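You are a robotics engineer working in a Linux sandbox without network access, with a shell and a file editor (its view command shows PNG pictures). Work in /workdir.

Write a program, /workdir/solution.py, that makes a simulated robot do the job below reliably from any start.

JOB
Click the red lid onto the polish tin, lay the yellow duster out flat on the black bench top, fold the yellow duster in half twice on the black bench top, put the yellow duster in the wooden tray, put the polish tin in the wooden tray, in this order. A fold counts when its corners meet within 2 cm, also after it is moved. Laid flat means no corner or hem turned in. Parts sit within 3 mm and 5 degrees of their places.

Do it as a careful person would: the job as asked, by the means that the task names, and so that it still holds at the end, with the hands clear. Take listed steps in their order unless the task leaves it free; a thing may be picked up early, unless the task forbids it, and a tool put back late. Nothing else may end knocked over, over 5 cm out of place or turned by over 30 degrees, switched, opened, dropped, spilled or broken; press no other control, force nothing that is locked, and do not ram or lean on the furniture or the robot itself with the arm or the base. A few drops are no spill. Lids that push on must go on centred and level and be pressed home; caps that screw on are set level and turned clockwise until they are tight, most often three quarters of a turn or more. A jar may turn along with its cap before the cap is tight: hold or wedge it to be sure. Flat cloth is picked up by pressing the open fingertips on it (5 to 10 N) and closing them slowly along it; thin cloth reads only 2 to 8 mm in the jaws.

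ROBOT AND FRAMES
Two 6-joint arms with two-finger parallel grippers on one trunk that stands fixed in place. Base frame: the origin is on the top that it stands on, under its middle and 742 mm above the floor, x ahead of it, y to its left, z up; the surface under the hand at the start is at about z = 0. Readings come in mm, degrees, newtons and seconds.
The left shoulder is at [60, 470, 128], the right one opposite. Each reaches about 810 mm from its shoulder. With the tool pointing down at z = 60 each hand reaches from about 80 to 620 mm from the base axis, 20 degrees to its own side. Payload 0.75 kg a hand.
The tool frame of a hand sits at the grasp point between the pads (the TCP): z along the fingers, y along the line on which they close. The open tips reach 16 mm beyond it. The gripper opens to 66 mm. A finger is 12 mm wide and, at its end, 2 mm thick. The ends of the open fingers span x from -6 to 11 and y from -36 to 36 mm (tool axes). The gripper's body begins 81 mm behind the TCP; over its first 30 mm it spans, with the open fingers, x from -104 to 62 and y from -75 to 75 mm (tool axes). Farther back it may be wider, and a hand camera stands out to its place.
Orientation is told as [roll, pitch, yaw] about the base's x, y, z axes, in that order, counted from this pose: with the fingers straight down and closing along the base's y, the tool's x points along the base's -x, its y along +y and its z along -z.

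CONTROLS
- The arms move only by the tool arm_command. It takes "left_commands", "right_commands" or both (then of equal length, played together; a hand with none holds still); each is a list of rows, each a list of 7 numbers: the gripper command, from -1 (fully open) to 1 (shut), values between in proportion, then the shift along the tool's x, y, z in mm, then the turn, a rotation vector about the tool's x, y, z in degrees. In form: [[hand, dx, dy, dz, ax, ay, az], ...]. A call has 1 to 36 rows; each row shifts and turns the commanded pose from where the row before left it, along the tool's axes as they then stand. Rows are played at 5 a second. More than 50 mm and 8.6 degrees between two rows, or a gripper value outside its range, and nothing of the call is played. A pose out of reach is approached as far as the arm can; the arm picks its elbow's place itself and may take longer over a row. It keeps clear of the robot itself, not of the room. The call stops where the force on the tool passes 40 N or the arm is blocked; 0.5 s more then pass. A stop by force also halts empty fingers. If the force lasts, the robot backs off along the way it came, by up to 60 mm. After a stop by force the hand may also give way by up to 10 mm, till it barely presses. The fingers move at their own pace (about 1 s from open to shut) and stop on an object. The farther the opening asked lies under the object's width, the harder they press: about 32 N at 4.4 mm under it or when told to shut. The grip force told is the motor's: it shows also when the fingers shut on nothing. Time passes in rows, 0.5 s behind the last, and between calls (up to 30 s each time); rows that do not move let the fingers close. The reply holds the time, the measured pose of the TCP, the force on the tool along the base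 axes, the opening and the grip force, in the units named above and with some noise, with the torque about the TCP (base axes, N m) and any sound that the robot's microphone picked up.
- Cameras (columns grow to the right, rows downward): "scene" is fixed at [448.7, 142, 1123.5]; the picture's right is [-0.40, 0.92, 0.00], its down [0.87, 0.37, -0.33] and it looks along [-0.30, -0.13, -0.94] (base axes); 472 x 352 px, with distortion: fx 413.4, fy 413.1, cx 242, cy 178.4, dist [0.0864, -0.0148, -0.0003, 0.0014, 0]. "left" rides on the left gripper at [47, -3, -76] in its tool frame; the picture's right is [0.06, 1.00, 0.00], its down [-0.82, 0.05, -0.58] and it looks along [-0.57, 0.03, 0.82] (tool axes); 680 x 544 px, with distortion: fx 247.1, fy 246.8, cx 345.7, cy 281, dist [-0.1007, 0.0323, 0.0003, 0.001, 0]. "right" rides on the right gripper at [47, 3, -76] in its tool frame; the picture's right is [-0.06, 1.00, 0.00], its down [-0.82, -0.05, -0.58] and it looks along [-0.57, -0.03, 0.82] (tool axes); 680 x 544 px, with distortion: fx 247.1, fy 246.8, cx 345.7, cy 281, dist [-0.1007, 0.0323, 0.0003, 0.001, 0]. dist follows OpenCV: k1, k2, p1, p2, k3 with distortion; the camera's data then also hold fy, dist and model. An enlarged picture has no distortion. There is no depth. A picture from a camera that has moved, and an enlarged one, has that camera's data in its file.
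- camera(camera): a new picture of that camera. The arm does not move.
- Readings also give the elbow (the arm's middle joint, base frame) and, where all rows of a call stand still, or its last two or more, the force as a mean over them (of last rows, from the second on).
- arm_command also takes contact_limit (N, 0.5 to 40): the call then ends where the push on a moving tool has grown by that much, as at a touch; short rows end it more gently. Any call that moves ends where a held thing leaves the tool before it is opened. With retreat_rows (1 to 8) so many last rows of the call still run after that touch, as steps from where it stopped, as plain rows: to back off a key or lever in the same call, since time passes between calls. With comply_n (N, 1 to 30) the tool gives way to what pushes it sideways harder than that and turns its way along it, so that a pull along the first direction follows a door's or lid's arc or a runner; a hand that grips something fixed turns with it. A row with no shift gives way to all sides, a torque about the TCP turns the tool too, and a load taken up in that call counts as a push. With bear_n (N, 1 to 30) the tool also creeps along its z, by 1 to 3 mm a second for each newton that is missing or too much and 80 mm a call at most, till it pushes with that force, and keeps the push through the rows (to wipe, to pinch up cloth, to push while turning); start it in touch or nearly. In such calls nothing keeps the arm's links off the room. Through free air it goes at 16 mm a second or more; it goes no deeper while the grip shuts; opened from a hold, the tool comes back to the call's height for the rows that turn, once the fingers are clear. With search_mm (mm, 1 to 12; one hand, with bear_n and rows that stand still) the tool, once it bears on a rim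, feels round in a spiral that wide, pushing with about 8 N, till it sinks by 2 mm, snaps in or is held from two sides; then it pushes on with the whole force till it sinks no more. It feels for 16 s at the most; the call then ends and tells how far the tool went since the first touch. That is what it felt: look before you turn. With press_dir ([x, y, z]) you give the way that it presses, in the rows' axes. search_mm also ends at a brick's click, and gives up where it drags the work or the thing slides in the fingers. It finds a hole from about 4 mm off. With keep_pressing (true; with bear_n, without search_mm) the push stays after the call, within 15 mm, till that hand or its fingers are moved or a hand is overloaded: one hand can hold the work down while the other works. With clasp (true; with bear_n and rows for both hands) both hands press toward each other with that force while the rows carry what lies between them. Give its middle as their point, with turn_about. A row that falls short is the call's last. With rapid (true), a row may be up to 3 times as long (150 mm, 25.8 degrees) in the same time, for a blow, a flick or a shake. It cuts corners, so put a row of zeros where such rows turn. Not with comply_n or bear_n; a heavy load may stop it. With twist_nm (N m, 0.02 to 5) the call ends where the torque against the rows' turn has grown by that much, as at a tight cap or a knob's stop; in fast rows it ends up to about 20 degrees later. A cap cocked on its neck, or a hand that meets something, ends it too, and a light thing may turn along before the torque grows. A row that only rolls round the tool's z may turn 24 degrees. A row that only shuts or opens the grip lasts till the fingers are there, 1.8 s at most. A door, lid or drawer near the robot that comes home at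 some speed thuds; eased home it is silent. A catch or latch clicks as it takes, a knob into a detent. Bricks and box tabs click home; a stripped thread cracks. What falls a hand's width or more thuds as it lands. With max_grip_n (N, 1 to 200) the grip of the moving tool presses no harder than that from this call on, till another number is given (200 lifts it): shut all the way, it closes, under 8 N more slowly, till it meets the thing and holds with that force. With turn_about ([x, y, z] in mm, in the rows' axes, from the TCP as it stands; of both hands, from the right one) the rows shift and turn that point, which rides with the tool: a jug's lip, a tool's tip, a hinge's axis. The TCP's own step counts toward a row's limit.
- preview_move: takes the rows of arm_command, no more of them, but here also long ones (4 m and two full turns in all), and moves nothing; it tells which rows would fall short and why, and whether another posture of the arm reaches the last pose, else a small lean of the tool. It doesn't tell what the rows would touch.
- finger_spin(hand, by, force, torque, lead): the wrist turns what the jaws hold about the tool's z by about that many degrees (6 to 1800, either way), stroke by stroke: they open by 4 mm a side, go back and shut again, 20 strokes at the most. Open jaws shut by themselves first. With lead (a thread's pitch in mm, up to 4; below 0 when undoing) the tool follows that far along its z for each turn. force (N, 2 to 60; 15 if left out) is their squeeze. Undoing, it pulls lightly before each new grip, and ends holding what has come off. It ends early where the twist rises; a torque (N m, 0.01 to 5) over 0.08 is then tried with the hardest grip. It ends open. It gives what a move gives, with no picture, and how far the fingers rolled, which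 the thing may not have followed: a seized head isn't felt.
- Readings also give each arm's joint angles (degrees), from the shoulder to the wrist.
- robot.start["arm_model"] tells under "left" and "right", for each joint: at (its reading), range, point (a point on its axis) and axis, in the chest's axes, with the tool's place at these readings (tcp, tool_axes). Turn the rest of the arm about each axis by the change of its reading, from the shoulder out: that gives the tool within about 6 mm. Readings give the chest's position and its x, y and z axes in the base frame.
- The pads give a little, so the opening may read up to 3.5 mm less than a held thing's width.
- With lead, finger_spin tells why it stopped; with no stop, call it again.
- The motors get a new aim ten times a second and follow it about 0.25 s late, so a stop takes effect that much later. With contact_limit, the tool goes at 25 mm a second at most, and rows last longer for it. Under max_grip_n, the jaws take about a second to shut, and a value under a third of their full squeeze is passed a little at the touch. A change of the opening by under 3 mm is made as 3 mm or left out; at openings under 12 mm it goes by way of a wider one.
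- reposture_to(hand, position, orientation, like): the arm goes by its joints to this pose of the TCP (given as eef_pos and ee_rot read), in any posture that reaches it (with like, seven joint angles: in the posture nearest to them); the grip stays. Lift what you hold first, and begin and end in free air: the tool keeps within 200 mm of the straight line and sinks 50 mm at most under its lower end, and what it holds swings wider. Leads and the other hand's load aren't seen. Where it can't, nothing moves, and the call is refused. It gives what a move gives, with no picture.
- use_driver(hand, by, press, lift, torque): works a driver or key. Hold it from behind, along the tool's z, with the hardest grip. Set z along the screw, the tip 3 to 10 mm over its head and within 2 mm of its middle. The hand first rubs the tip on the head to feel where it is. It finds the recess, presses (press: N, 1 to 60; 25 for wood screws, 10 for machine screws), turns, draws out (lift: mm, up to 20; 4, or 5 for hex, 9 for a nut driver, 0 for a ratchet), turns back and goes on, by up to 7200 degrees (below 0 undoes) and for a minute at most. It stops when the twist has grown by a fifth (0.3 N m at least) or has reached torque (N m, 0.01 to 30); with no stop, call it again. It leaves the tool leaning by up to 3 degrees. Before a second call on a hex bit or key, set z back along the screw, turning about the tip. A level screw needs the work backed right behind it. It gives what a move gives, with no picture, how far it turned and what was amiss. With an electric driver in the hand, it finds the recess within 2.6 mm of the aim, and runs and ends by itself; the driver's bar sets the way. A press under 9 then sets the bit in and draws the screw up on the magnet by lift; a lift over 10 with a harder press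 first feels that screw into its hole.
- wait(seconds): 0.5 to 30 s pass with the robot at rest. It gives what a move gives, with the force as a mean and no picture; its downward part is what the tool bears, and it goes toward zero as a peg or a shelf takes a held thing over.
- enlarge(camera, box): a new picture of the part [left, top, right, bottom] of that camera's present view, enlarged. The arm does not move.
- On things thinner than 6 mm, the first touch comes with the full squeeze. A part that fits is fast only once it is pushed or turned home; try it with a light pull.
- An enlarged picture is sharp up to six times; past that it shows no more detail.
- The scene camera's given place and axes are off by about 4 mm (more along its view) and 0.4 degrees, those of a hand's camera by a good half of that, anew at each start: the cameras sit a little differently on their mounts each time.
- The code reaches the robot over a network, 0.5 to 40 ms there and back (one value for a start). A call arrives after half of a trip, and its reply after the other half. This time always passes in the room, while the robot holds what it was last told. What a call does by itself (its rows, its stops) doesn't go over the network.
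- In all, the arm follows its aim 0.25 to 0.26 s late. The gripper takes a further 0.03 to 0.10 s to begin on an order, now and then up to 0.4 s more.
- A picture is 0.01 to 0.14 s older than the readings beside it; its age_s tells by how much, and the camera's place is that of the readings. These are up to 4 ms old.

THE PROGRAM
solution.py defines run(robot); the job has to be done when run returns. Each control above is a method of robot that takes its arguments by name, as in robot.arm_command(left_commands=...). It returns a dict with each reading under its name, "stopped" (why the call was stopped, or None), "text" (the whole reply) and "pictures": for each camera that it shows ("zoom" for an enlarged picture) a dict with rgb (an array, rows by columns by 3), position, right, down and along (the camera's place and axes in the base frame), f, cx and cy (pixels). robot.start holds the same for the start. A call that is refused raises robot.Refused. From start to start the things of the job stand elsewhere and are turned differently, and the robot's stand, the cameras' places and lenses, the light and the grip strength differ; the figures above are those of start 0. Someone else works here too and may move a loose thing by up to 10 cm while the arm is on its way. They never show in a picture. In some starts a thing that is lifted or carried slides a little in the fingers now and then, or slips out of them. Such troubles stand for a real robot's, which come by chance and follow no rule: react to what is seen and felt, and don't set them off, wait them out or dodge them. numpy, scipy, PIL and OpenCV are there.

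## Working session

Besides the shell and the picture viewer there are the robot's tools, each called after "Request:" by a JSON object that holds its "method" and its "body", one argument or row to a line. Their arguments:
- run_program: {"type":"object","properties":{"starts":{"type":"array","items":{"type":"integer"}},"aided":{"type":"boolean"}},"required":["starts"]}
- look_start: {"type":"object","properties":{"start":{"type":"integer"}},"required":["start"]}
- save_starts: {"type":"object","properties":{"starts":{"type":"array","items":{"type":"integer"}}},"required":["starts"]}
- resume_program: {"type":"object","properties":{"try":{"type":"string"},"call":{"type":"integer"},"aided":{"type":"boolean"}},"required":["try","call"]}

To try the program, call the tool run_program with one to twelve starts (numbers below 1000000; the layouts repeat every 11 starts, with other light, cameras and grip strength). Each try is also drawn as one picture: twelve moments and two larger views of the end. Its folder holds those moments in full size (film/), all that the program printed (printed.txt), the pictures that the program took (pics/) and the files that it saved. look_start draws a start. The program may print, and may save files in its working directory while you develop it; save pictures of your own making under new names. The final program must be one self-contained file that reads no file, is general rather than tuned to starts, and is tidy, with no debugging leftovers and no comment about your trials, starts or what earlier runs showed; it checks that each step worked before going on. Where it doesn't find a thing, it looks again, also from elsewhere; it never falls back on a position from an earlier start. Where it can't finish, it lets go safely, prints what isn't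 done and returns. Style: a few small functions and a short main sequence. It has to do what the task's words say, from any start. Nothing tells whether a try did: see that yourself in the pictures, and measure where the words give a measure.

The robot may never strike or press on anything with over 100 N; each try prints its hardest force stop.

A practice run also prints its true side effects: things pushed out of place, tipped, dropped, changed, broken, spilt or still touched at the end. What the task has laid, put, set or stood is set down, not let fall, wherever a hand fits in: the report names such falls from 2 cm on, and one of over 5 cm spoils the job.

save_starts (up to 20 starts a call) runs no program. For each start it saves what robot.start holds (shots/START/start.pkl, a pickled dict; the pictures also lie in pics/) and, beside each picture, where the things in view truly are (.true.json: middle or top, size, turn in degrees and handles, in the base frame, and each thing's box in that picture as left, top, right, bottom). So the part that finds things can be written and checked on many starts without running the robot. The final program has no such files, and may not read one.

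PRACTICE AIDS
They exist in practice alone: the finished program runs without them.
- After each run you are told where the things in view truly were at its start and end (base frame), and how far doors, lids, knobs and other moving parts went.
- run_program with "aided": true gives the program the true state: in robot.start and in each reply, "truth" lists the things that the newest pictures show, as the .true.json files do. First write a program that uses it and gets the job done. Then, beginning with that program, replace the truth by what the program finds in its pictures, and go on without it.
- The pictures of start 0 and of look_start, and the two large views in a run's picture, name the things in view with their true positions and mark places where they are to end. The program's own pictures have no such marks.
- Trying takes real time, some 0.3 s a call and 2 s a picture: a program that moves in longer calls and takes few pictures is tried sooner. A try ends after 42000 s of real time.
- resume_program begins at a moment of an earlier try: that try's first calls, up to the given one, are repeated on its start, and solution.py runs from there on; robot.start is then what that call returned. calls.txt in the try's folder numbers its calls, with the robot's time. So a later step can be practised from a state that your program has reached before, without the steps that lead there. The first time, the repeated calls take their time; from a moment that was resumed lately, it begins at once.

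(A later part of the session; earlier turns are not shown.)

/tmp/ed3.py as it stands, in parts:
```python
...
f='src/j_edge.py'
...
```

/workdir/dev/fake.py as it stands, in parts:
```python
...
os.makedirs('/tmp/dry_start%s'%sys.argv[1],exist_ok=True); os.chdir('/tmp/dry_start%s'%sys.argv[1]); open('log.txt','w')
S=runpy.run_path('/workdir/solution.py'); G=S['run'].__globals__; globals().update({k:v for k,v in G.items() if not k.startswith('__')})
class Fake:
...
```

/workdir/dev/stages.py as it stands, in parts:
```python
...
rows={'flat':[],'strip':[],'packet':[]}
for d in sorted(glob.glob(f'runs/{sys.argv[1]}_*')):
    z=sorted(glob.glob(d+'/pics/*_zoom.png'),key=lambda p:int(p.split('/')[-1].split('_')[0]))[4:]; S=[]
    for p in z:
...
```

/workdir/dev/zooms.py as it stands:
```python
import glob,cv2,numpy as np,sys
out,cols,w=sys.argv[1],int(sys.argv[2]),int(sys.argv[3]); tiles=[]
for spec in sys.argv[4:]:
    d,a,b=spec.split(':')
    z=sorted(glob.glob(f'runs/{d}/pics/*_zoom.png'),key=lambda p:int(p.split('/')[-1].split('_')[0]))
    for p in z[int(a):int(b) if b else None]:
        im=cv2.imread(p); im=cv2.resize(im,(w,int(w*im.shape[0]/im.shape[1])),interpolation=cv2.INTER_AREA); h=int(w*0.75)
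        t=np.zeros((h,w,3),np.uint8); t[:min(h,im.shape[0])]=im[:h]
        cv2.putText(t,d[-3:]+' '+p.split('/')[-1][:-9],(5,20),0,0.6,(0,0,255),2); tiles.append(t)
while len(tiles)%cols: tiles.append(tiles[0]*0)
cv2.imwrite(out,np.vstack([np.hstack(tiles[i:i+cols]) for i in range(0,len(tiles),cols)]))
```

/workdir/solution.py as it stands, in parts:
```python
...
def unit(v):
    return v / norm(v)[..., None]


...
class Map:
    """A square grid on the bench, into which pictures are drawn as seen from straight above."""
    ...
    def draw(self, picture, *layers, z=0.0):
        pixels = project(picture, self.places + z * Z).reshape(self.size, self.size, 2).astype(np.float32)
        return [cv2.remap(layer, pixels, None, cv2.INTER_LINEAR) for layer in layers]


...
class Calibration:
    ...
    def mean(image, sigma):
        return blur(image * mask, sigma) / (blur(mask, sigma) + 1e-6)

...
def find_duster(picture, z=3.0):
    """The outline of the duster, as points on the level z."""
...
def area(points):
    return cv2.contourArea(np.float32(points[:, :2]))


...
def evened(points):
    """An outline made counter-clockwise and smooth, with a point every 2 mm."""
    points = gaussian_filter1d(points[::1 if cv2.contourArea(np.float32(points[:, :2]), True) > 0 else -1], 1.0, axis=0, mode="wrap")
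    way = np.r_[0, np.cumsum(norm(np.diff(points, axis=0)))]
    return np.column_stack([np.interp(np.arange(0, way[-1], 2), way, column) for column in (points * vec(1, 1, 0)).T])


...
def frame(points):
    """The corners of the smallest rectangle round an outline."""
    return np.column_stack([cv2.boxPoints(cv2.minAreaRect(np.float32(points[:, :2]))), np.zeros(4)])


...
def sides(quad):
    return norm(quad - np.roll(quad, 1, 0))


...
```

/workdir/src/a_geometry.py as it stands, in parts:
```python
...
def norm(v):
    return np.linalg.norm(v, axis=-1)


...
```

Request:
{"method": "run_program", "body": {
  "starts": [313,314,316,317,318,319,320,321,322,323,324,325]
}}

```text
start 313: the program ran to its end; ended at 992 s after 703 calls; force stops 0; side effects: none; picture: runs/077_start313/film.png
truly, at the start (base frame, mm): polish tin middle [343.0, -540.0, 18.0], turned 112.0 degrees; polish tin lid middle [269.0, -383.0, 7.0], turned -113.0 degrees; yellow duster middle [-134.0, -170.0, 24.0], its own corners [[-75.0, -199.0, 1.0], [-100.0, -77.0, 2.0], [-114.0, -216.0, 42.0], [-145.0, -284.0, 1.0]], 21% lying open; black bench top top [90.0, -100.0, 0.0], turned 90.0 degrees; wooden tray top [188.0, 238.0, 6.0], turned 107.0 degrees; wooden tray middle [188.0, 238.0, 14.0], turned 107.0 degrees
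truly, at the end (base frame, mm): polish tin middle [306.0, 233.0, 24.0], turned -167.0 degrees; polish tin lid middle [306.0, 233.0, 39.0], turned -70.0 degrees; yellow duster middle [164.0, 226.0, 10.0], its own corners [[224.0, 305.0, 7.0], [225.0, 300.0, 9.0], [220.0, 320.0, 13.0], [216.0, 317.0, 17.0]], 26% lying open; black bench top top [90.0, -100.0, 0.0], turned 90.0 degrees; wooden tray top [188.0, 238.0, 6.0], turned 107.0 degrees; wooden tray middle [188.0, 238.0, 14.0], turned 107.0 degrees

start 314: the program ran to its end; ended at 421 s after 317 calls; force stops 0; side effects: none; picture: runs/077_start314/film.png
truly, at the start (base frame, mm): polish tin middle [251.0, -212.0, 18.0], turned 168.0 degrees; polish tin lid middle [300.0, -333.0, 7.0], turned -88.0 degrees; yellow duster middle [-196.0, -110.0, 25.0], its own corners [[-164.0, -148.0, 1.0], [-145.0, -19.0, 2.0], [-147.0, -116.0, 59.0], [-212.0, -218.0, 7.0]], 18% lying open; black bench top top [90.0, -100.0, 0.0], turned 90.0 degrees; wooden tray top [73.0, 220.0, 6.0], turned 91.0 degrees
truly, at the end (base frame, mm): polish tin middle [-33.0, 270.0, 24.0], turned -162.0 degrees; polish tin lid middle [-33.0, 270.0, 39.0], turned -35.0 degrees; yellow duster middle [109.0, 211.0, 10.0], its own corners [[196.0, 253.0, 9.0], [200.0, 256.0, 7.0], [199.0, 272.0, 8.0], [198.0, 275.0, 7.0]], 27% lying open; black bench top top [90.0, -100.0, 0.0], turned 90.0 degrees; wooden tray top [76.0, 217.0, 6.0], turned 91.0 degrees; wooden tray middle [76.0, 217.0, 14.0], turned 91.0 degrees

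start 316: the program ran to its end; ended at 914 s after 640 calls; force stops 0; side effects: none; picture: runs/077_start316/film.png
truly, at the start (base frame, mm): polish tin middle [337.0, -382.0, 18.0], turned -163.0 degrees; polish tin lid middle [313.0, -189.0, 7.0], turned -130.0 degrees; yellow duster middle [-141.0, -80.0, 25.0], its own corners [[-93.0, -109.0, 1.0], [-103.0, 23.0, 2.0], [-108.0, -115.0, 35.0], [-178.0, -186.0, 1.0]], 20% lying open; black bench top top [90.0, 0.0, 0.0], turned 90.0 degrees; wooden tray top [132.0, 213.0, 6.0], turned 95.0 degrees; wooden tray middle [132.0, 213.0, 14.0], turned 95.0 degrees
truly, at the end (base frame, mm): polish tin middle [23.0, 253.0, 24.0], turned -96.0 degrees; polish tin lid middle [23.0, 253.0, 39.0], turned -95.0 degrees; yellow duster middle [169.0, 206.0, 10.0], its own corners [[240.0, 290.0, 7.0], [241.0, 269.0, 9.0], [242.0, 273.0, 7.0], [242.0, 285.0, 13.0]], 26% lying open; black bench top top [90.0, 0.0, 0.0], turned 90.0 degrees; wooden tray top [132.0, 213.0, 6.0], turned 95.0 degrees; wooden tray middle [132.0, 213.0, 14.0], turned 95.0 degrees

start 317: the program ran to its end; ended at 443 s after 326 calls; force stops 0; side effects: none; picture: runs/077_start317/film.png
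truly, at the start (base frame, mm): polish tin middle [309.0, -303.0, 18.0], turned 141.0 degrees; polish tin lid middle [295.0, -422.0, 7.0], turned -18.0 degrees; yellow duster middle [-132.0, -77.0, 25.0], its own corners [[-83.0, -110.0, 1.0], [-99.0, 26.0, 2.0], [-110.0, -138.0, 14.0], [-179.0, -189.0, 1.0]], 20% lying open; black bench top top [90.0, 0.0, 0.0], turned 90.0 degrees; wooden tray top [206.0, 222.0, 6.0], turned 104.0 degrees; wooden tray middle [206.0, 222.0, 14.0], turned 104.0 degrees
truly, at the end (base frame, mm): polish tin middle [294.0, 297.0, 24.0], turned -168.0 degrees; polish tin lid middle [294.0, 297.0, 39.0], turned 56.0 degrees; yellow duster middle [200.0, 220.0, 10.0], its own corners [[246.0, 317.0, 16.0], [243.0, 313.0, 7.0], [242.0, 318.0, 9.0], [245.0, 318.0, 14.0]], 27% lying open; black bench top top [90.0, 0.0, 0.0], turned 90.0 degrees; wooden tray top [206.0, 222.0, 6.0], turned 104.0 degrees; wooden tray middle [206.0, 222.0, 14.0], turned 104.0 degrees

start 318: the program ran to its end; ended at 525 s after 396 calls; force stops 0; side effects: none; picture: runs/077_start318/film.png
truly, at the start (base frame, mm): polish tin middle [343.0, -267.0, 18.0], turned 96.0 degrees; polish tin lid middle [268.0, -511.0, 7.0], turned 130.0 degrees; yellow duster middle [-189.0, -143.0, 22.0], its own corners [[-142.0, -154.0, 1.0], [-171.0, -23.0, 1.0], [-146.0, -175.0, 12.0], [-155.0, -261.0, 1.0]], 23% lying open; black bench top top [90.0, -100.0, 0.0], turned 90.0 degrees; wooden tray top [189.0, 247.0, 6.0], turned 99.0 degrees; wooden tray middle [189.0, 247.0, 14.0], turned 99.0 degrees
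truly, at the end (base frame, mm): polish tin middle [296.0, 265.0, 24.0], turned 146.0 degrees; polish tin lid middle [296.0, 265.0, 39.0], turned -134.0 degrees; yellow duster middle [183.0, 243.0, 10.0], its own corners [[249.0, 317.0, 9.0], [252.0, 318.0, 7.0], [244.0, 327.0, 15.0], [245.0, 328.0, 9.0]], 27% lying open; black bench top top [90.0, -100.0, 0.0], turned 90.0 degrees; wooden tray top [189.0, 247.0, 6.0], turned 99.0 degrees; wooden tray middle [189.0, 247.0, 14.0], turned 99.0 degrees

start 319: the program ran to its end; ended at 602 s after 447 calls; force stops 0; side effects: none; picture: runs/077_start319/film.png
truly, at the start (base frame, mm): polish tin middle [277.0, -281.0, 18.0], turned 155.0 degrees; polish tin lid middle [351.0, -390.0, 7.0], turned 147.0 degrees; yellow duster middle [-152.0, -170.0, 23.0], its own corners [[-108.0, -198.0, 1.0], [-106.0, -56.0, 2.0], [-104.0, -203.0, 45.0], [-201.0, -278.0, 1.0]], 23% lying open; black bench top top [90.0, -100.0, 0.0], turned 90.0 degrees; wooden tray top [218.0, 224.0, 6.0], turned 96.0 degrees; wooden tray middle [218.0, 224.0, 14.0], turned 96.0 degrees
truly, at the end (base frame, mm): polish tin middle [323.0, 281.0, 24.0], turned -162.0 degrees; polish tin lid middle [323.0, 281.0, 39.0], turned -145.0 degrees; yellow duster middle [194.0, 211.0, 10.0], its own corners [[259.0, 301.0, 13.0], [251.0, 290.0, 7.0], [253.0, 290.0, 8.0], [258.0, 305.0, 11.0]], 27% lying open; black bench top top [90.0, -100.0, 0.0], turned 90.0 degrees; wooden tray top [218.0, 224.0, 6.0], turned 96.0 degrees; wooden tray middle [218.0, 224.0, 14.0], turned 96.0 degrees

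start 320: the program ran to its end; ended at 2011 s after 1456 calls; force stops 0; side effects: none; picture: runs/077_start320/film.png
truly, at the start (base frame, mm): polish tin middle [333.0, -314.0, 18.0], turned 115.0 degrees; polish tin lid middle [255.0, -461.0, 7.0], turned 87.0 degrees; yellow duster middle [-141.0, -60.0, 23.0], its own corners [[-80.0, -84.0, 1.0], [-99.0, 50.0, 2.0], [-107.0, -101.0, 10.0], [-190.0, -172.0, 1.0]], 22% lying open; black bench top top [90.0, 0.0, 0.0], turned 90.0 degrees; wooden tray top [145.0, 232.0, 6.0], turned 97.0 degrees; wooden tray middle [145.0, 232.0, 14.0], turned 97.0 degrees
truly, at the end (base frame, mm): polish tin middle [46.0, 178.0, 24.0], turned 169.0 degrees; polish tin lid middle [46.0, 178.0, 39.0], turned 170.0 degrees; yellow duster middle [177.0, 232.0, 10.0], its own corners [[236.0, 320.0, 13.0], [233.0, 317.0, 14.0], [236.0, 315.0, 7.0], [238.0, 316.0, 12.0]], 26% lying open; black bench top top [90.0, 0.0, 0.0], turned 90.0 degrees; wooden tray top [145.0, 232.0, 6.0], turned 97.0 degrees; wooden tray middle [145.0, 232.0, 14.0], turned 97.0 degrees

start 321: the program ran to its end; ended at 536 s after 406 calls; force stops 0; side effects: none; picture: runs/077_start321/film.png
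truly, at the start (base frame, mm): polish tin middle [290.0, -128.0, 18.0], turned 77.0 degrees; polish tin lid middle [280.0, -231.0, 7.0], turned 141.0 degrees; yellow duster middle [-142.0, -60.0, 20.0], its own corners [[-95.0, -93.0, 1.0], [-82.0, 39.0, 2.0], [-134.0, -115.0, 33.0], [-145.0, -174.0, 1.0]], 24% lying open; black bench top top [90.0, 0.0, 0.0], turned 90.0 degrees; wooden tray top [203.0, 213.0, 6.0], turned 86.0 degrees; wooden tray middle [203.0, 213.0, 14.0], turned 86.0 degrees
truly, at the end (base frame, mm): polish tin middle [311.0, 253.0, 24.0], turned 111.0 degrees; polish tin lid middle [311.0, 253.0, 39.0], turned -179.0 degrees; yellow duster middle [190.0, 210.0, 10.0], its own corners [[268.0, 274.0, 9.0], [266.0, 286.0, 11.0], [266.0, 285.0, 13.0], [268.0, 276.0, 7.0]], 27% lying open; black bench top top [90.0, 0.0, 0.0], turned 90.0 degrees; wooden tray top [203.0, 213.0, 6.0], turned 86.0 degrees; wooden tray middle [203.0, 213.0, 14.0], turned 86.0 degrees

start 322: the program ran to its end; ended at 671 s after 509 calls; force stops 0; side effects: none; picture: runs/077_start322/film.png
truly, at the start (base frame, mm): polish tin middle [287.0, -219.0, 18.0], turned -111.0 degrees; polish tin lid middle [325.0, -465.0, 7.0], turned -121.0 degrees; yellow duster middle [-170.0, -111.0, 25.0], its own corners [[-115.0, -114.0, 1.0], [-190.0, -9.0, 2.0], [-115.0, -147.0, 24.0], [-171.0, -222.0, 1.0]], 18% lying open; black bench top top [90.0, -100.0, 0.0], turned 90.0 degrees; wooden tray top [78.0, 219.0, 6.0], turned 95.0 degrees; wooden tray middle [78.0, 219.0, 14.0], turned 95.0 degrees
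truly, at the end (base frame, mm): polish tin middle [-34.0, 253.0, 24.0], turned -67.0 degrees; polish tin lid middle [-34.0, 253.0, 39.0], turned -58.0 degrees; yellow duster middle [110.0, 210.0, 10.0], its own corners [[190.0, 265.0, 7.0], [193.0, 279.0, 18.0], [194.0, 281.0, 16.0], [190.0, 263.0, 9.0]], 27% lying open; black bench top top [90.0, -100.0, 0.0], turned 90.0 degrees; wooden tray top [78.0, 219.0, 6.0], turned 95.0 degrees; wooden tray middle [78.0, 219.0, 14.0], turned 95.0 degrees

start 323: the program ran to its end; ended at 670 s after 487 calls; force stops 2, the hardest at 48 N; side effects: none; picture: runs/077_start323/film.png
truly, at the start (base frame, mm): polish tin middle [314.0, -193.0, 18.0], turned 44.0 degrees; polish tin lid middle [216.0, -525.0, 7.0], turned -7.0 degrees; yellow duster middle [-140.0, -101.0, 24.0], its own corners [[-86.0, -123.0, 1.0], [-107.0, 2.0, 2.0], [-109.0, -140.0, 25.0], [-179.0, -208.0, 1.0]], 19% lying open; black bench top top [90.0, -100.0, 0.0], turned 90.0 degrees; wooden tray top [213.0, 179.0, 6.0], turned 85.0 degrees; wooden tray middle [213.0, 179.0, 14.0], turned 85.0 degrees
truly, at the end (base frame, mm): polish tin middle [309.0, 227.0, 24.0], turned 83.0 degrees; polish tin lid middle [309.0, 227.0, 39.0], turned 97.0 degrees; yellow duster middle [187.0, 193.0, 10.0], its own corners [[264.0, 258.0, 10.0], [266.0, 258.0, 7.0], [267.0, 263.0, 12.0], [266.0, 265.0, 11.0]], 26% lying open; black bench top top [90.0, -100.0, 0.0], turned 90.0 degrees; wooden tray top [194.0, 191.0, 6.0], turned 83.0 degrees; wooden tray middle [194.0, 191.0, 14.0], turned 83.0 degrees

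start 324: the program ran to its end; ended at 515 s after 383 calls; force stops 0; side effects: none; picture: runs/077_start324/film.png
truly, at the start (base frame, mm): polish tin middle [343.0, -540.0, 18.0], turned 112.0 degrees; polish tin lid middle [269.0, -383.0, 7.0], turned -113.0 degrees; yellow duster middle [-134.0, -170.0, 24.0], its own corners [[-75.0, -199.0, 1.0], [-100.0, -77.0, 2.0], [-114.0, -216.0, 42.0], [-145.0, -284.0, 1.0]], 21% lying open; black bench top top [90.0, -100.0, 0.0], turned 90.0 degrees; wooden tray top [188.0, 238.0, 6.0], turned 107.0 degrees; wooden tray middle [188.0, 238.0, 14.0], turned 107.0 degrees
truly, at the end (base frame, mm): polish tin middle [279.0, 318.0, 24.0], turned -168.0 degrees; polish tin lid middle [279.0, 318.0, 39.0], turned -70.0 degrees; yellow duster middle [172.0, 226.0, 10.0], its own corners [[215.0, 317.0, 9.0], [217.0, 320.0, 7.0], [219.0, 322.0, 15.0], [216.0, 322.0, 11.0]], 27% lying open; black bench top top [90.0, -100.0, 0.0], turned 90.0 degrees; wooden tray top [188.0, 238.0, 6.0], turned 107.0 degrees; wooden tray middle [188.0, 238.0, 14.0], turned 107.0 degrees

start 325: the program ran to its end; ended at 956 s after 659 calls; force stops 0; side effects: none; picture: runs/077_start325/film.png
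truly, at the start (base frame, mm): polish tin middle [251.0, -212.0, 18.0], turned 167.0 degrees; polish tin lid middle [300.0, -333.0, 7.0], turned -88.0 degrees; yellow duster middle [-196.0, -110.0, 25.0], its own corners [[-164.0, -148.0, 1.0], [-145.0, -19.0, 2.0], [-147.0, -115.0, 59.0], [-212.0, -218.0, 7.0]], 18% lying open; black bench top top [90.0, -100.0, 0.0], turned 90.0 degrees; wooden tray top [73.0, 220.0, 6.0], turned 91.0 degrees
truly, at the end (base frame, mm): polish tin middle [-25.0, 257.0, 24.0], turned -142.0 degrees; polish tin lid middle [-25.0, 257.0, 39.0], turned -16.0 degrees; yellow duster middle [114.0, 208.0, 10.0], its own corners [[201.0, 271.0, 14.0], [199.0, 266.0, 13.0], [198.0, 266.0, 7.0], [196.0, 264.0, 23.0]], 27% lying open; black bench top top [90.0, -100.0, 0.0], turned 90.0 degrees; wooden tray top [80.0, 215.0, 6.0], turned 92.0 degrees; wooden tray middle [80.0, 215.0, 14.0], turned 92.0 degrees
```

```bash
cd /workdir; cat > dev/ends077.py <<'E'
import numpy as np
D={313:[[224,305,7],[225,300,9],[220,320,13],[216,317,17]],314:[[196,253,9],[200,256,7],[199,272,8],[198,275,7]],316:[[240,290,7],[241,269,9],[242,273,7],[242,285,13]],
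317:[[246,317,16],[243,313,7],[242,318,9],[245,318,14]],318:[[249,317,9],[252,318,7],[244,327,15],[245,328,9]],319:[[259,301,13],[251,290,7],[253,290,8],[258,305,11]],
320:[[236,320,13],[233,317,14],[236,315,7],[238,316,12]],321:[[268,274,9],[266,286,11],[266,285,13],[268,276,7]],322:[[190,265,7],[193,279,18],[194,281,16],[190,263,9]],
323:[[264,258,10],[266,258,7],[267,263,12],[266,265,11]],324:[[215,317,9],[217,320,7],[219,322,15],[216,322,11]],325:[[201,271,14],[199,266,13],[198,266,7],[196,264,23]]}
for k,C in D.items():
    C=np.array(C,float); print(k, round(np.linalg.norm(C[:,None]-C,axis=2).max(),1), round(np.linalg.norm(C[:,None,:2]-C[:,:2],axis=2).max(),1))
E
python3 dev/ends077.py; cat runs/077_*/printed.txt; python3 dev/stages.py 077
```

```text
313 21.0 20.6
314 22.2 22.1
316 21.1 21.0
317 10.3 5.4
318 14.5 12.2
319 17.0 16.6
320 7.9 5.1
321 12.3 12.2
322 19.7 18.4
323 8.1 7.3
324 8.8 6.4
325 16.2 8.6
runs/077_start313 ............FFFF.FFF.F.F.FFSSSPPPPPPPPP
runs/077_start314 ....FFSSSPPPPPPPPP
runs/077_start316 .......F.F.F.FFFF.F.F.FFSSSPPPPPPPPPP
runs/077_start317 ......FSSPPPPPPPPP
runs/077_start318 .......FSSSPPPPPPPPPPP
runs/077_start319 ......FFFFFFF.FSSSPPPPPPPPP
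runs/077_start320 .........FFF.......F.FFFFFFFF.FFFF.FFFF.F.FFFF.FFFF.FFF.FFFF.FFF.FFF.F.FF.FFSSPPPPPPPPP
runs/077_start321 .....FF.FFSSSPPPPPPPPP
runs/077_start322 .........FFFSSSPPPPPPPPPP
runs/077_start323 ..........FFF.FSSSPPPPPPPPP
runs/077_start324 .....FF.FSSSSPPPPPPPPPP
runs/077_start325 ..................FFFF.FFSSPPPPPPPPP
```

```bash
cd /workdir; cat > dev/packets.py <<'E'
import glob,cv2,numpy as np,sys,json,runpy
G=runpy.run_path('/workdir/solution.py')['run'].__globals__; globals().update({k:v for k,v in G.items() if not k.startswith('__')})
def load(p):
    d=json.load(open(p[:-4]+'.json')); d={k:(np.array(v,float) if isinstance(v,list) else v) for k,v in d.items()}; d['rgb']=cv2.imread(p)[...,::-1].copy(); d['camera']='scene'; return d
T=[]
for d in sorted(glob.glob(f'runs/{sys.argv[1]}_*')):
    z=sorted(glob.glob(d+'/pics/*_zoom.png'),key=lambda p:int(p.split('/')[-1].split('_')[0]))[-16:]; out=[]; prev=None
    for p in z:
        pic=load(p); P=find_duster(pic,6)
        if P is None: continue
        P=evened(P); f=frame(P); s=sides(f)[:2]; e=np.abs(unit(f[0]-f[3])[0])>0.7; s=s if e else s[::-1]
        if area(P)/s.prod()>0.85 and 135<s.min()<185:
            out.append(f"{p.split('/')[-1][:-9]}:({f.mean(0)[0]:.0f},{f.mean(0)[1]:.0f}) {s[0]:.0f}x{s[1]:.0f}")
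            if s.max()<190 and prev is None:
                prev=1; grid=Map(f.mean(0),110,0.5); im=np.dstack(grid.draw(pic,*[np.float32(pic['rgb'][...,c]) for c in (2,1,0)],z=6)).astype(np.uint8)
                cv2.putText(im,d[-3:]+' '+out[-1],(4,16),0,0.55,(0,0,255),2); T.append(im)
    print(d[-3:],' '.join(out[:7]))
while len(T)%4: T.append(T[0]*0)
cv2.imwrite('v/z.png',np.vstack([np.hstack(T[i:i+4]) for i in range(0,len(T),4)]))
E
python3 dev/packets.py 069; python3 dev/packets.py 077; grep -n -i "stop" runs/077_start323/calls.txt | head
```

```text
300 242:(261,-181) 160x320 255:(269,-86) 315x159 266:(272,-85) 313x158 283:(193,-83) 161x162 295:(350,22) 161x161 306:(352,25) 160x162 323:(104,205) 162x160
301 303:(252,-172) 159x317 316:(262,-78) 311x157 332:(178,-71) 160x165 344:(341,-50) 163x161 360:(170,180) 160x163 365:(170,180) 160x163 390:(170,180) 160x163
302 426:(264,-191) 161x325 439:(271,-90) 316x162 450:(276,-88) 317x162 462:(191,-86) 160x165 474:(361,22) 162x166 490:(165,217) 161x164 495:(165,217) 161x163
303 291:(263,-182) 160x317 304:(271,-89) 314x159 315:(272,-88) 313x159 331:(195,-85) 160x164 343:(355,24) 164x159 359:(121,207) 160x162 364:(121,207) 160x161
305 336:(260,-182) 161x320 349:(268,-87) 320x159 360:(272,-85) 317x159 376:(189,-85) 158x164 388:(354,-5) 166x160 404:(158,216) 160x164 409:(158,216) 160x164
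306 326:(254,-186) 160x318 339:(264,-90) 315x157 354:(180,-84) 157x162 366:(345,5) 161x156 382:(184,204) 158x162 387:(184,204) 158x162 406:(184,204) 158x162
307 456:(251,-176) 160x316 469:(258,-79) 313x158 480:(261,-77) 312x158 495:(177,-73) 158x161 507:(339,35) 163x158 523:(167,245) 160x160 528:(167,245) 159x160
308 385:(258,-176) 160x320 398:(262,-77) 316x160 409:(266,-76) 316x160 424:(184,-68) 159x160 436:(351,4) 161x160 452:(182,215) 160x160 457:(182,215) 160x160
309 529:(257,-175) 159x319 542:(263,-82) 319x158 553:(267,-79) 317x158 568:(183,-73) 157x164 580:(346,21) 166x157 596:(178,227) 164x162 601:(177,227) 164x162
310 227:(258,-168) 160x315 240:(263,-75) 316x158 251:(271,-75) 312x158 267:(191,-75) 161x161 279:(352,-12) 161x160 296:(192,221) 162x163 301:(192,221) 162x163
311 855:(265,-178) 160x319 868:(273,-83) 316x158 879:(275,-82) 316x158 895:(194,-75) 158x160 907:(354,24) 160x157 910:(354,24) 160x157 914:(354,24) 160x157
312 280:(258,-171) 160x319 293:(270,-83) 318x158 304:(276,-83) 315x158 319:(192,-85) 159x161 331:(353,-54) 165x159 342:(356,-52) 164x159 357:(350,-55) 164x160
313 584:(251,-170) 160x319 597:(263,-76) 320x158 608:(264,-73) 315x159 623:(175,-72) 162x161 637:(175,-72) 162x161 649:(350,34) 165x161 663:(156,234) 162x160
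314 199:(264,-171) 160x319 212:(269,-75) 321x159 223:(276,-75) 319x159 240:(181,-69) 163x163 254:(181,-69) 163x163 266:(355,36) 165x161 283:(107,224) 163x163
316 524:(250,-170) 160x321 537:(260,-71) 315x158 548:(263,-68) 310x158 563:(178,-69) 162x162 577:(175,-67) 165x161 589:(347,5) 165x162 600:(349,6) 166x162
317 226:(255,-170) 160x321 239:(267,-78) 315x159 255:(186,-76) 161x166 269:(186,-76) 162x166 281:(350,25) 164x163 298:(195,224) 163x164 300:(195,224) 163x164
318 256:(266,-163) 160x317 269:(275,-73) 315x158 280:(279,-73) 312x157 297:(198,-64) 159x160 311:(197,-63) 159x160 325:(354,41) 158x159 338:(354,34) 159x159
319 338:(259,-171) 159x321 351:(269,-79) 315x160 362:(271,-77) 314x159 377:(182,-79) 164x166 391:(183,-79) 164x167 403:(348,11) 167x165 419:(188,213) 165x166
320 1354:(272,-173) 160x318 1367:(282,-78) 317x157 1383:(196,-74) 159x162 1397:(195,-73) 159x162 1409:(365,17) 163x161 1425:(184,225) 160x161 1427:(185,224) 161x161
321 291:(263,-172) 162x320 304:(270,-78) 321x160 316:(279,-79) 318x160 332:(193,-80) 161x162 346:(192,-79) 161x162 358:(363,-17) 167x159 374:(193,217) 164x158
322 387:(269,-170) 162x320 400:(279,-70) 321x159 411:(286,-69) 317x159 427:(194,-69) 163x164 441:(194,-69) 163x164 453:(360,37) 168x163 465:(367,40) 168x163
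323 383:(246,-169) 160x319 396:(256,-73) 316x158 407:(259,-71) 314x158 422:(178,-72) 160x163 436:(177,-71) 160x163 448:(339,-37) 165x159 464:(172,202) 161x163
324 245:(257,-183) 160x320 258:(264,-88) 317x160 269:(267,-86) 315x159 280:(268,-86) 315x159 295:(187,-85) 161x164 309:(186,-85) 162x165 321:(351,24) 162x164
325 562:(262,-169) 160x319 575:(269,-75) 317x158 591:(183,-71) 160x163 605:(181,-69) 159x164 617:(351,36) 162x162 633:(106,210) 161x165 635:(106,210) 160x164
```

View /workdir/v/z.png

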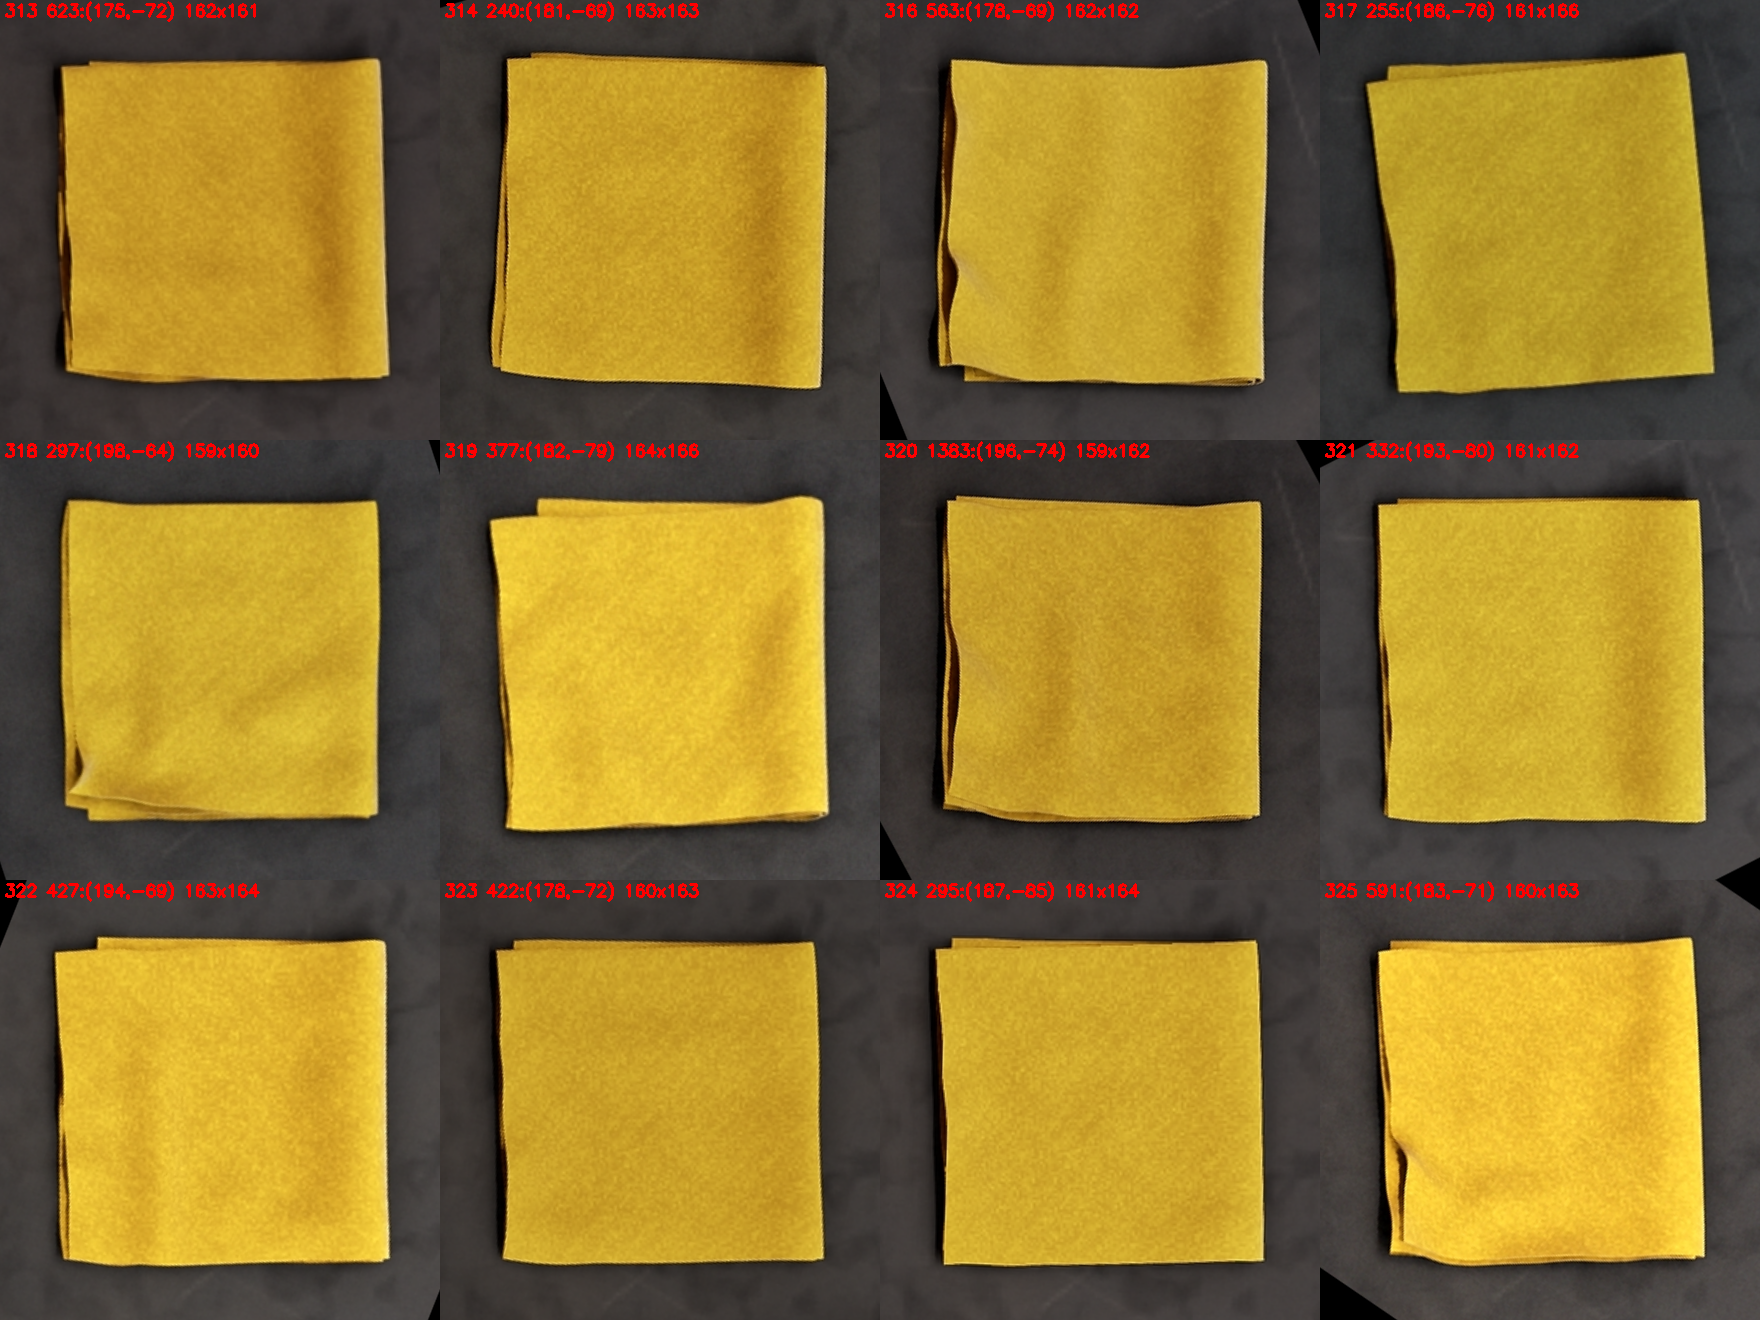

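View /workdir/runs/077_start323/film.png

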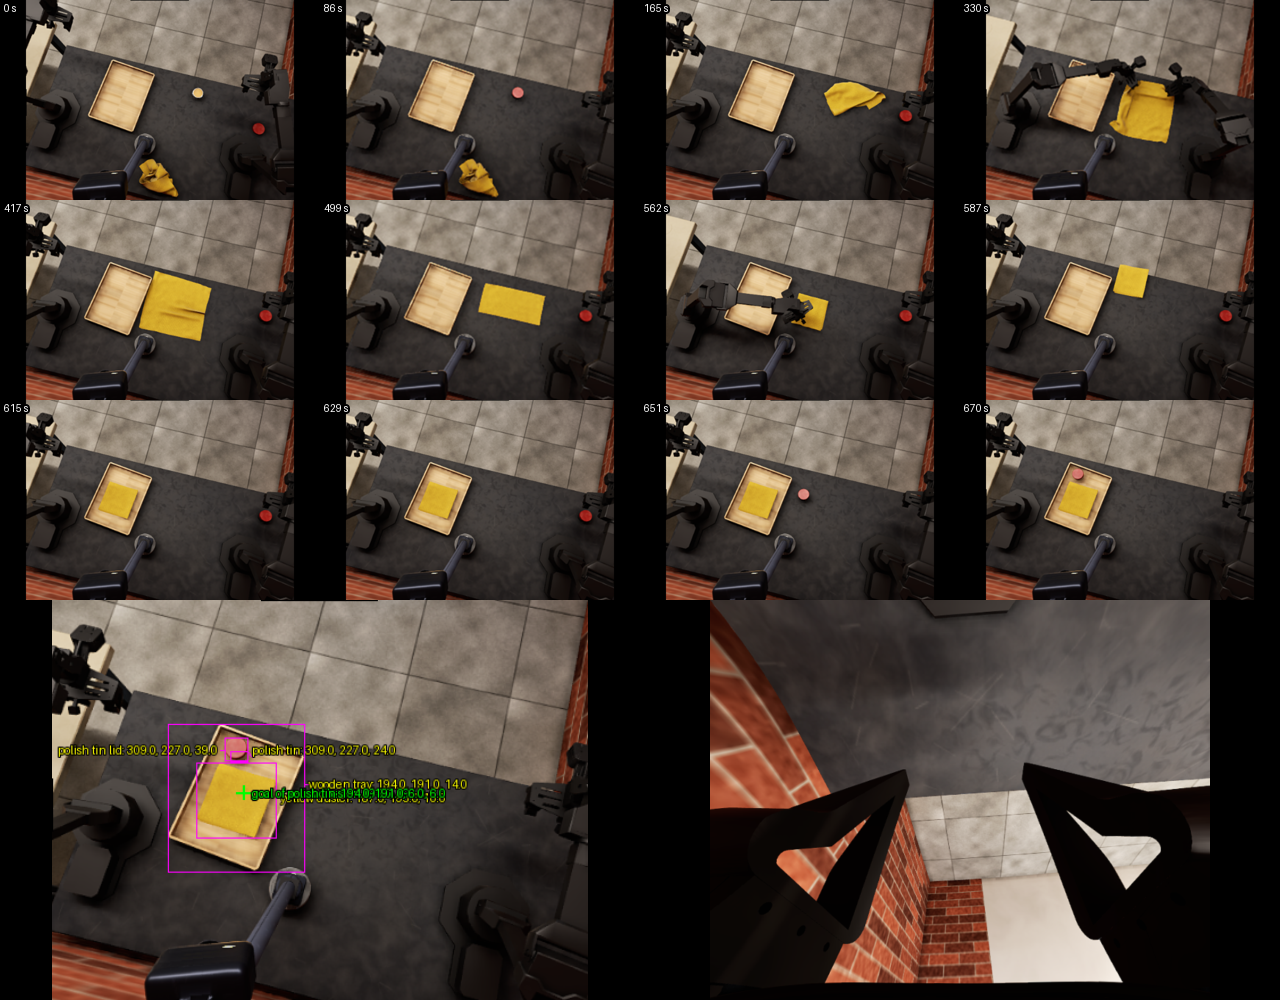

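```bash
cd /workdir; python3 dev/zooms.py v/z.png 4 480 077_start323:10:22; sed -n 195,236p runs/077_start314/calls.txt | tr '\n' ';'
```

```text
195 266.2 s arm_command;196 267.3 s arm_command;197 268.2 s arm_command;198 270.9 s arm_command;199 270.9 s camera;200 271.0 s enlarge;201 273.7 s arm_command;202 275.4 s arm_command;203 276.1 s arm_command;204 276.8 s arm_command;205 277.6 s arm_command;206 277.6 s camera;207 278.7 s arm_command;208 280.5 s arm_command;209 282.8 s arm_command;210 289.2 s arm_command;211 289.9 s arm_command;212 292.4 s arm_command;213 293.1 s arm_command;214 296.4 s arm_command;215 296.5 s camera;216 296.5 s enlarge;217 299.4 s arm_command;218 300.9 s arm_command;219 301.6 s arm_command;220 302.4 s arm_command;221 303.1 s arm_command;222 303.1 s camera;223 304.1 s arm_command;224 305.8 s arm_command;225 307.4 s arm_command;226 308.5 s arm_command;227 309.4 s arm_command;228 312.7 s arm_command;229 312.7 s camera;230 312.7 s enlarge;231 312.8 s camera;232 316.2 s arm_command;233 317.7 s arm_command;234 317.7 s camera;235 318.9 s arm_command;236 323.8 s arm_command;
```

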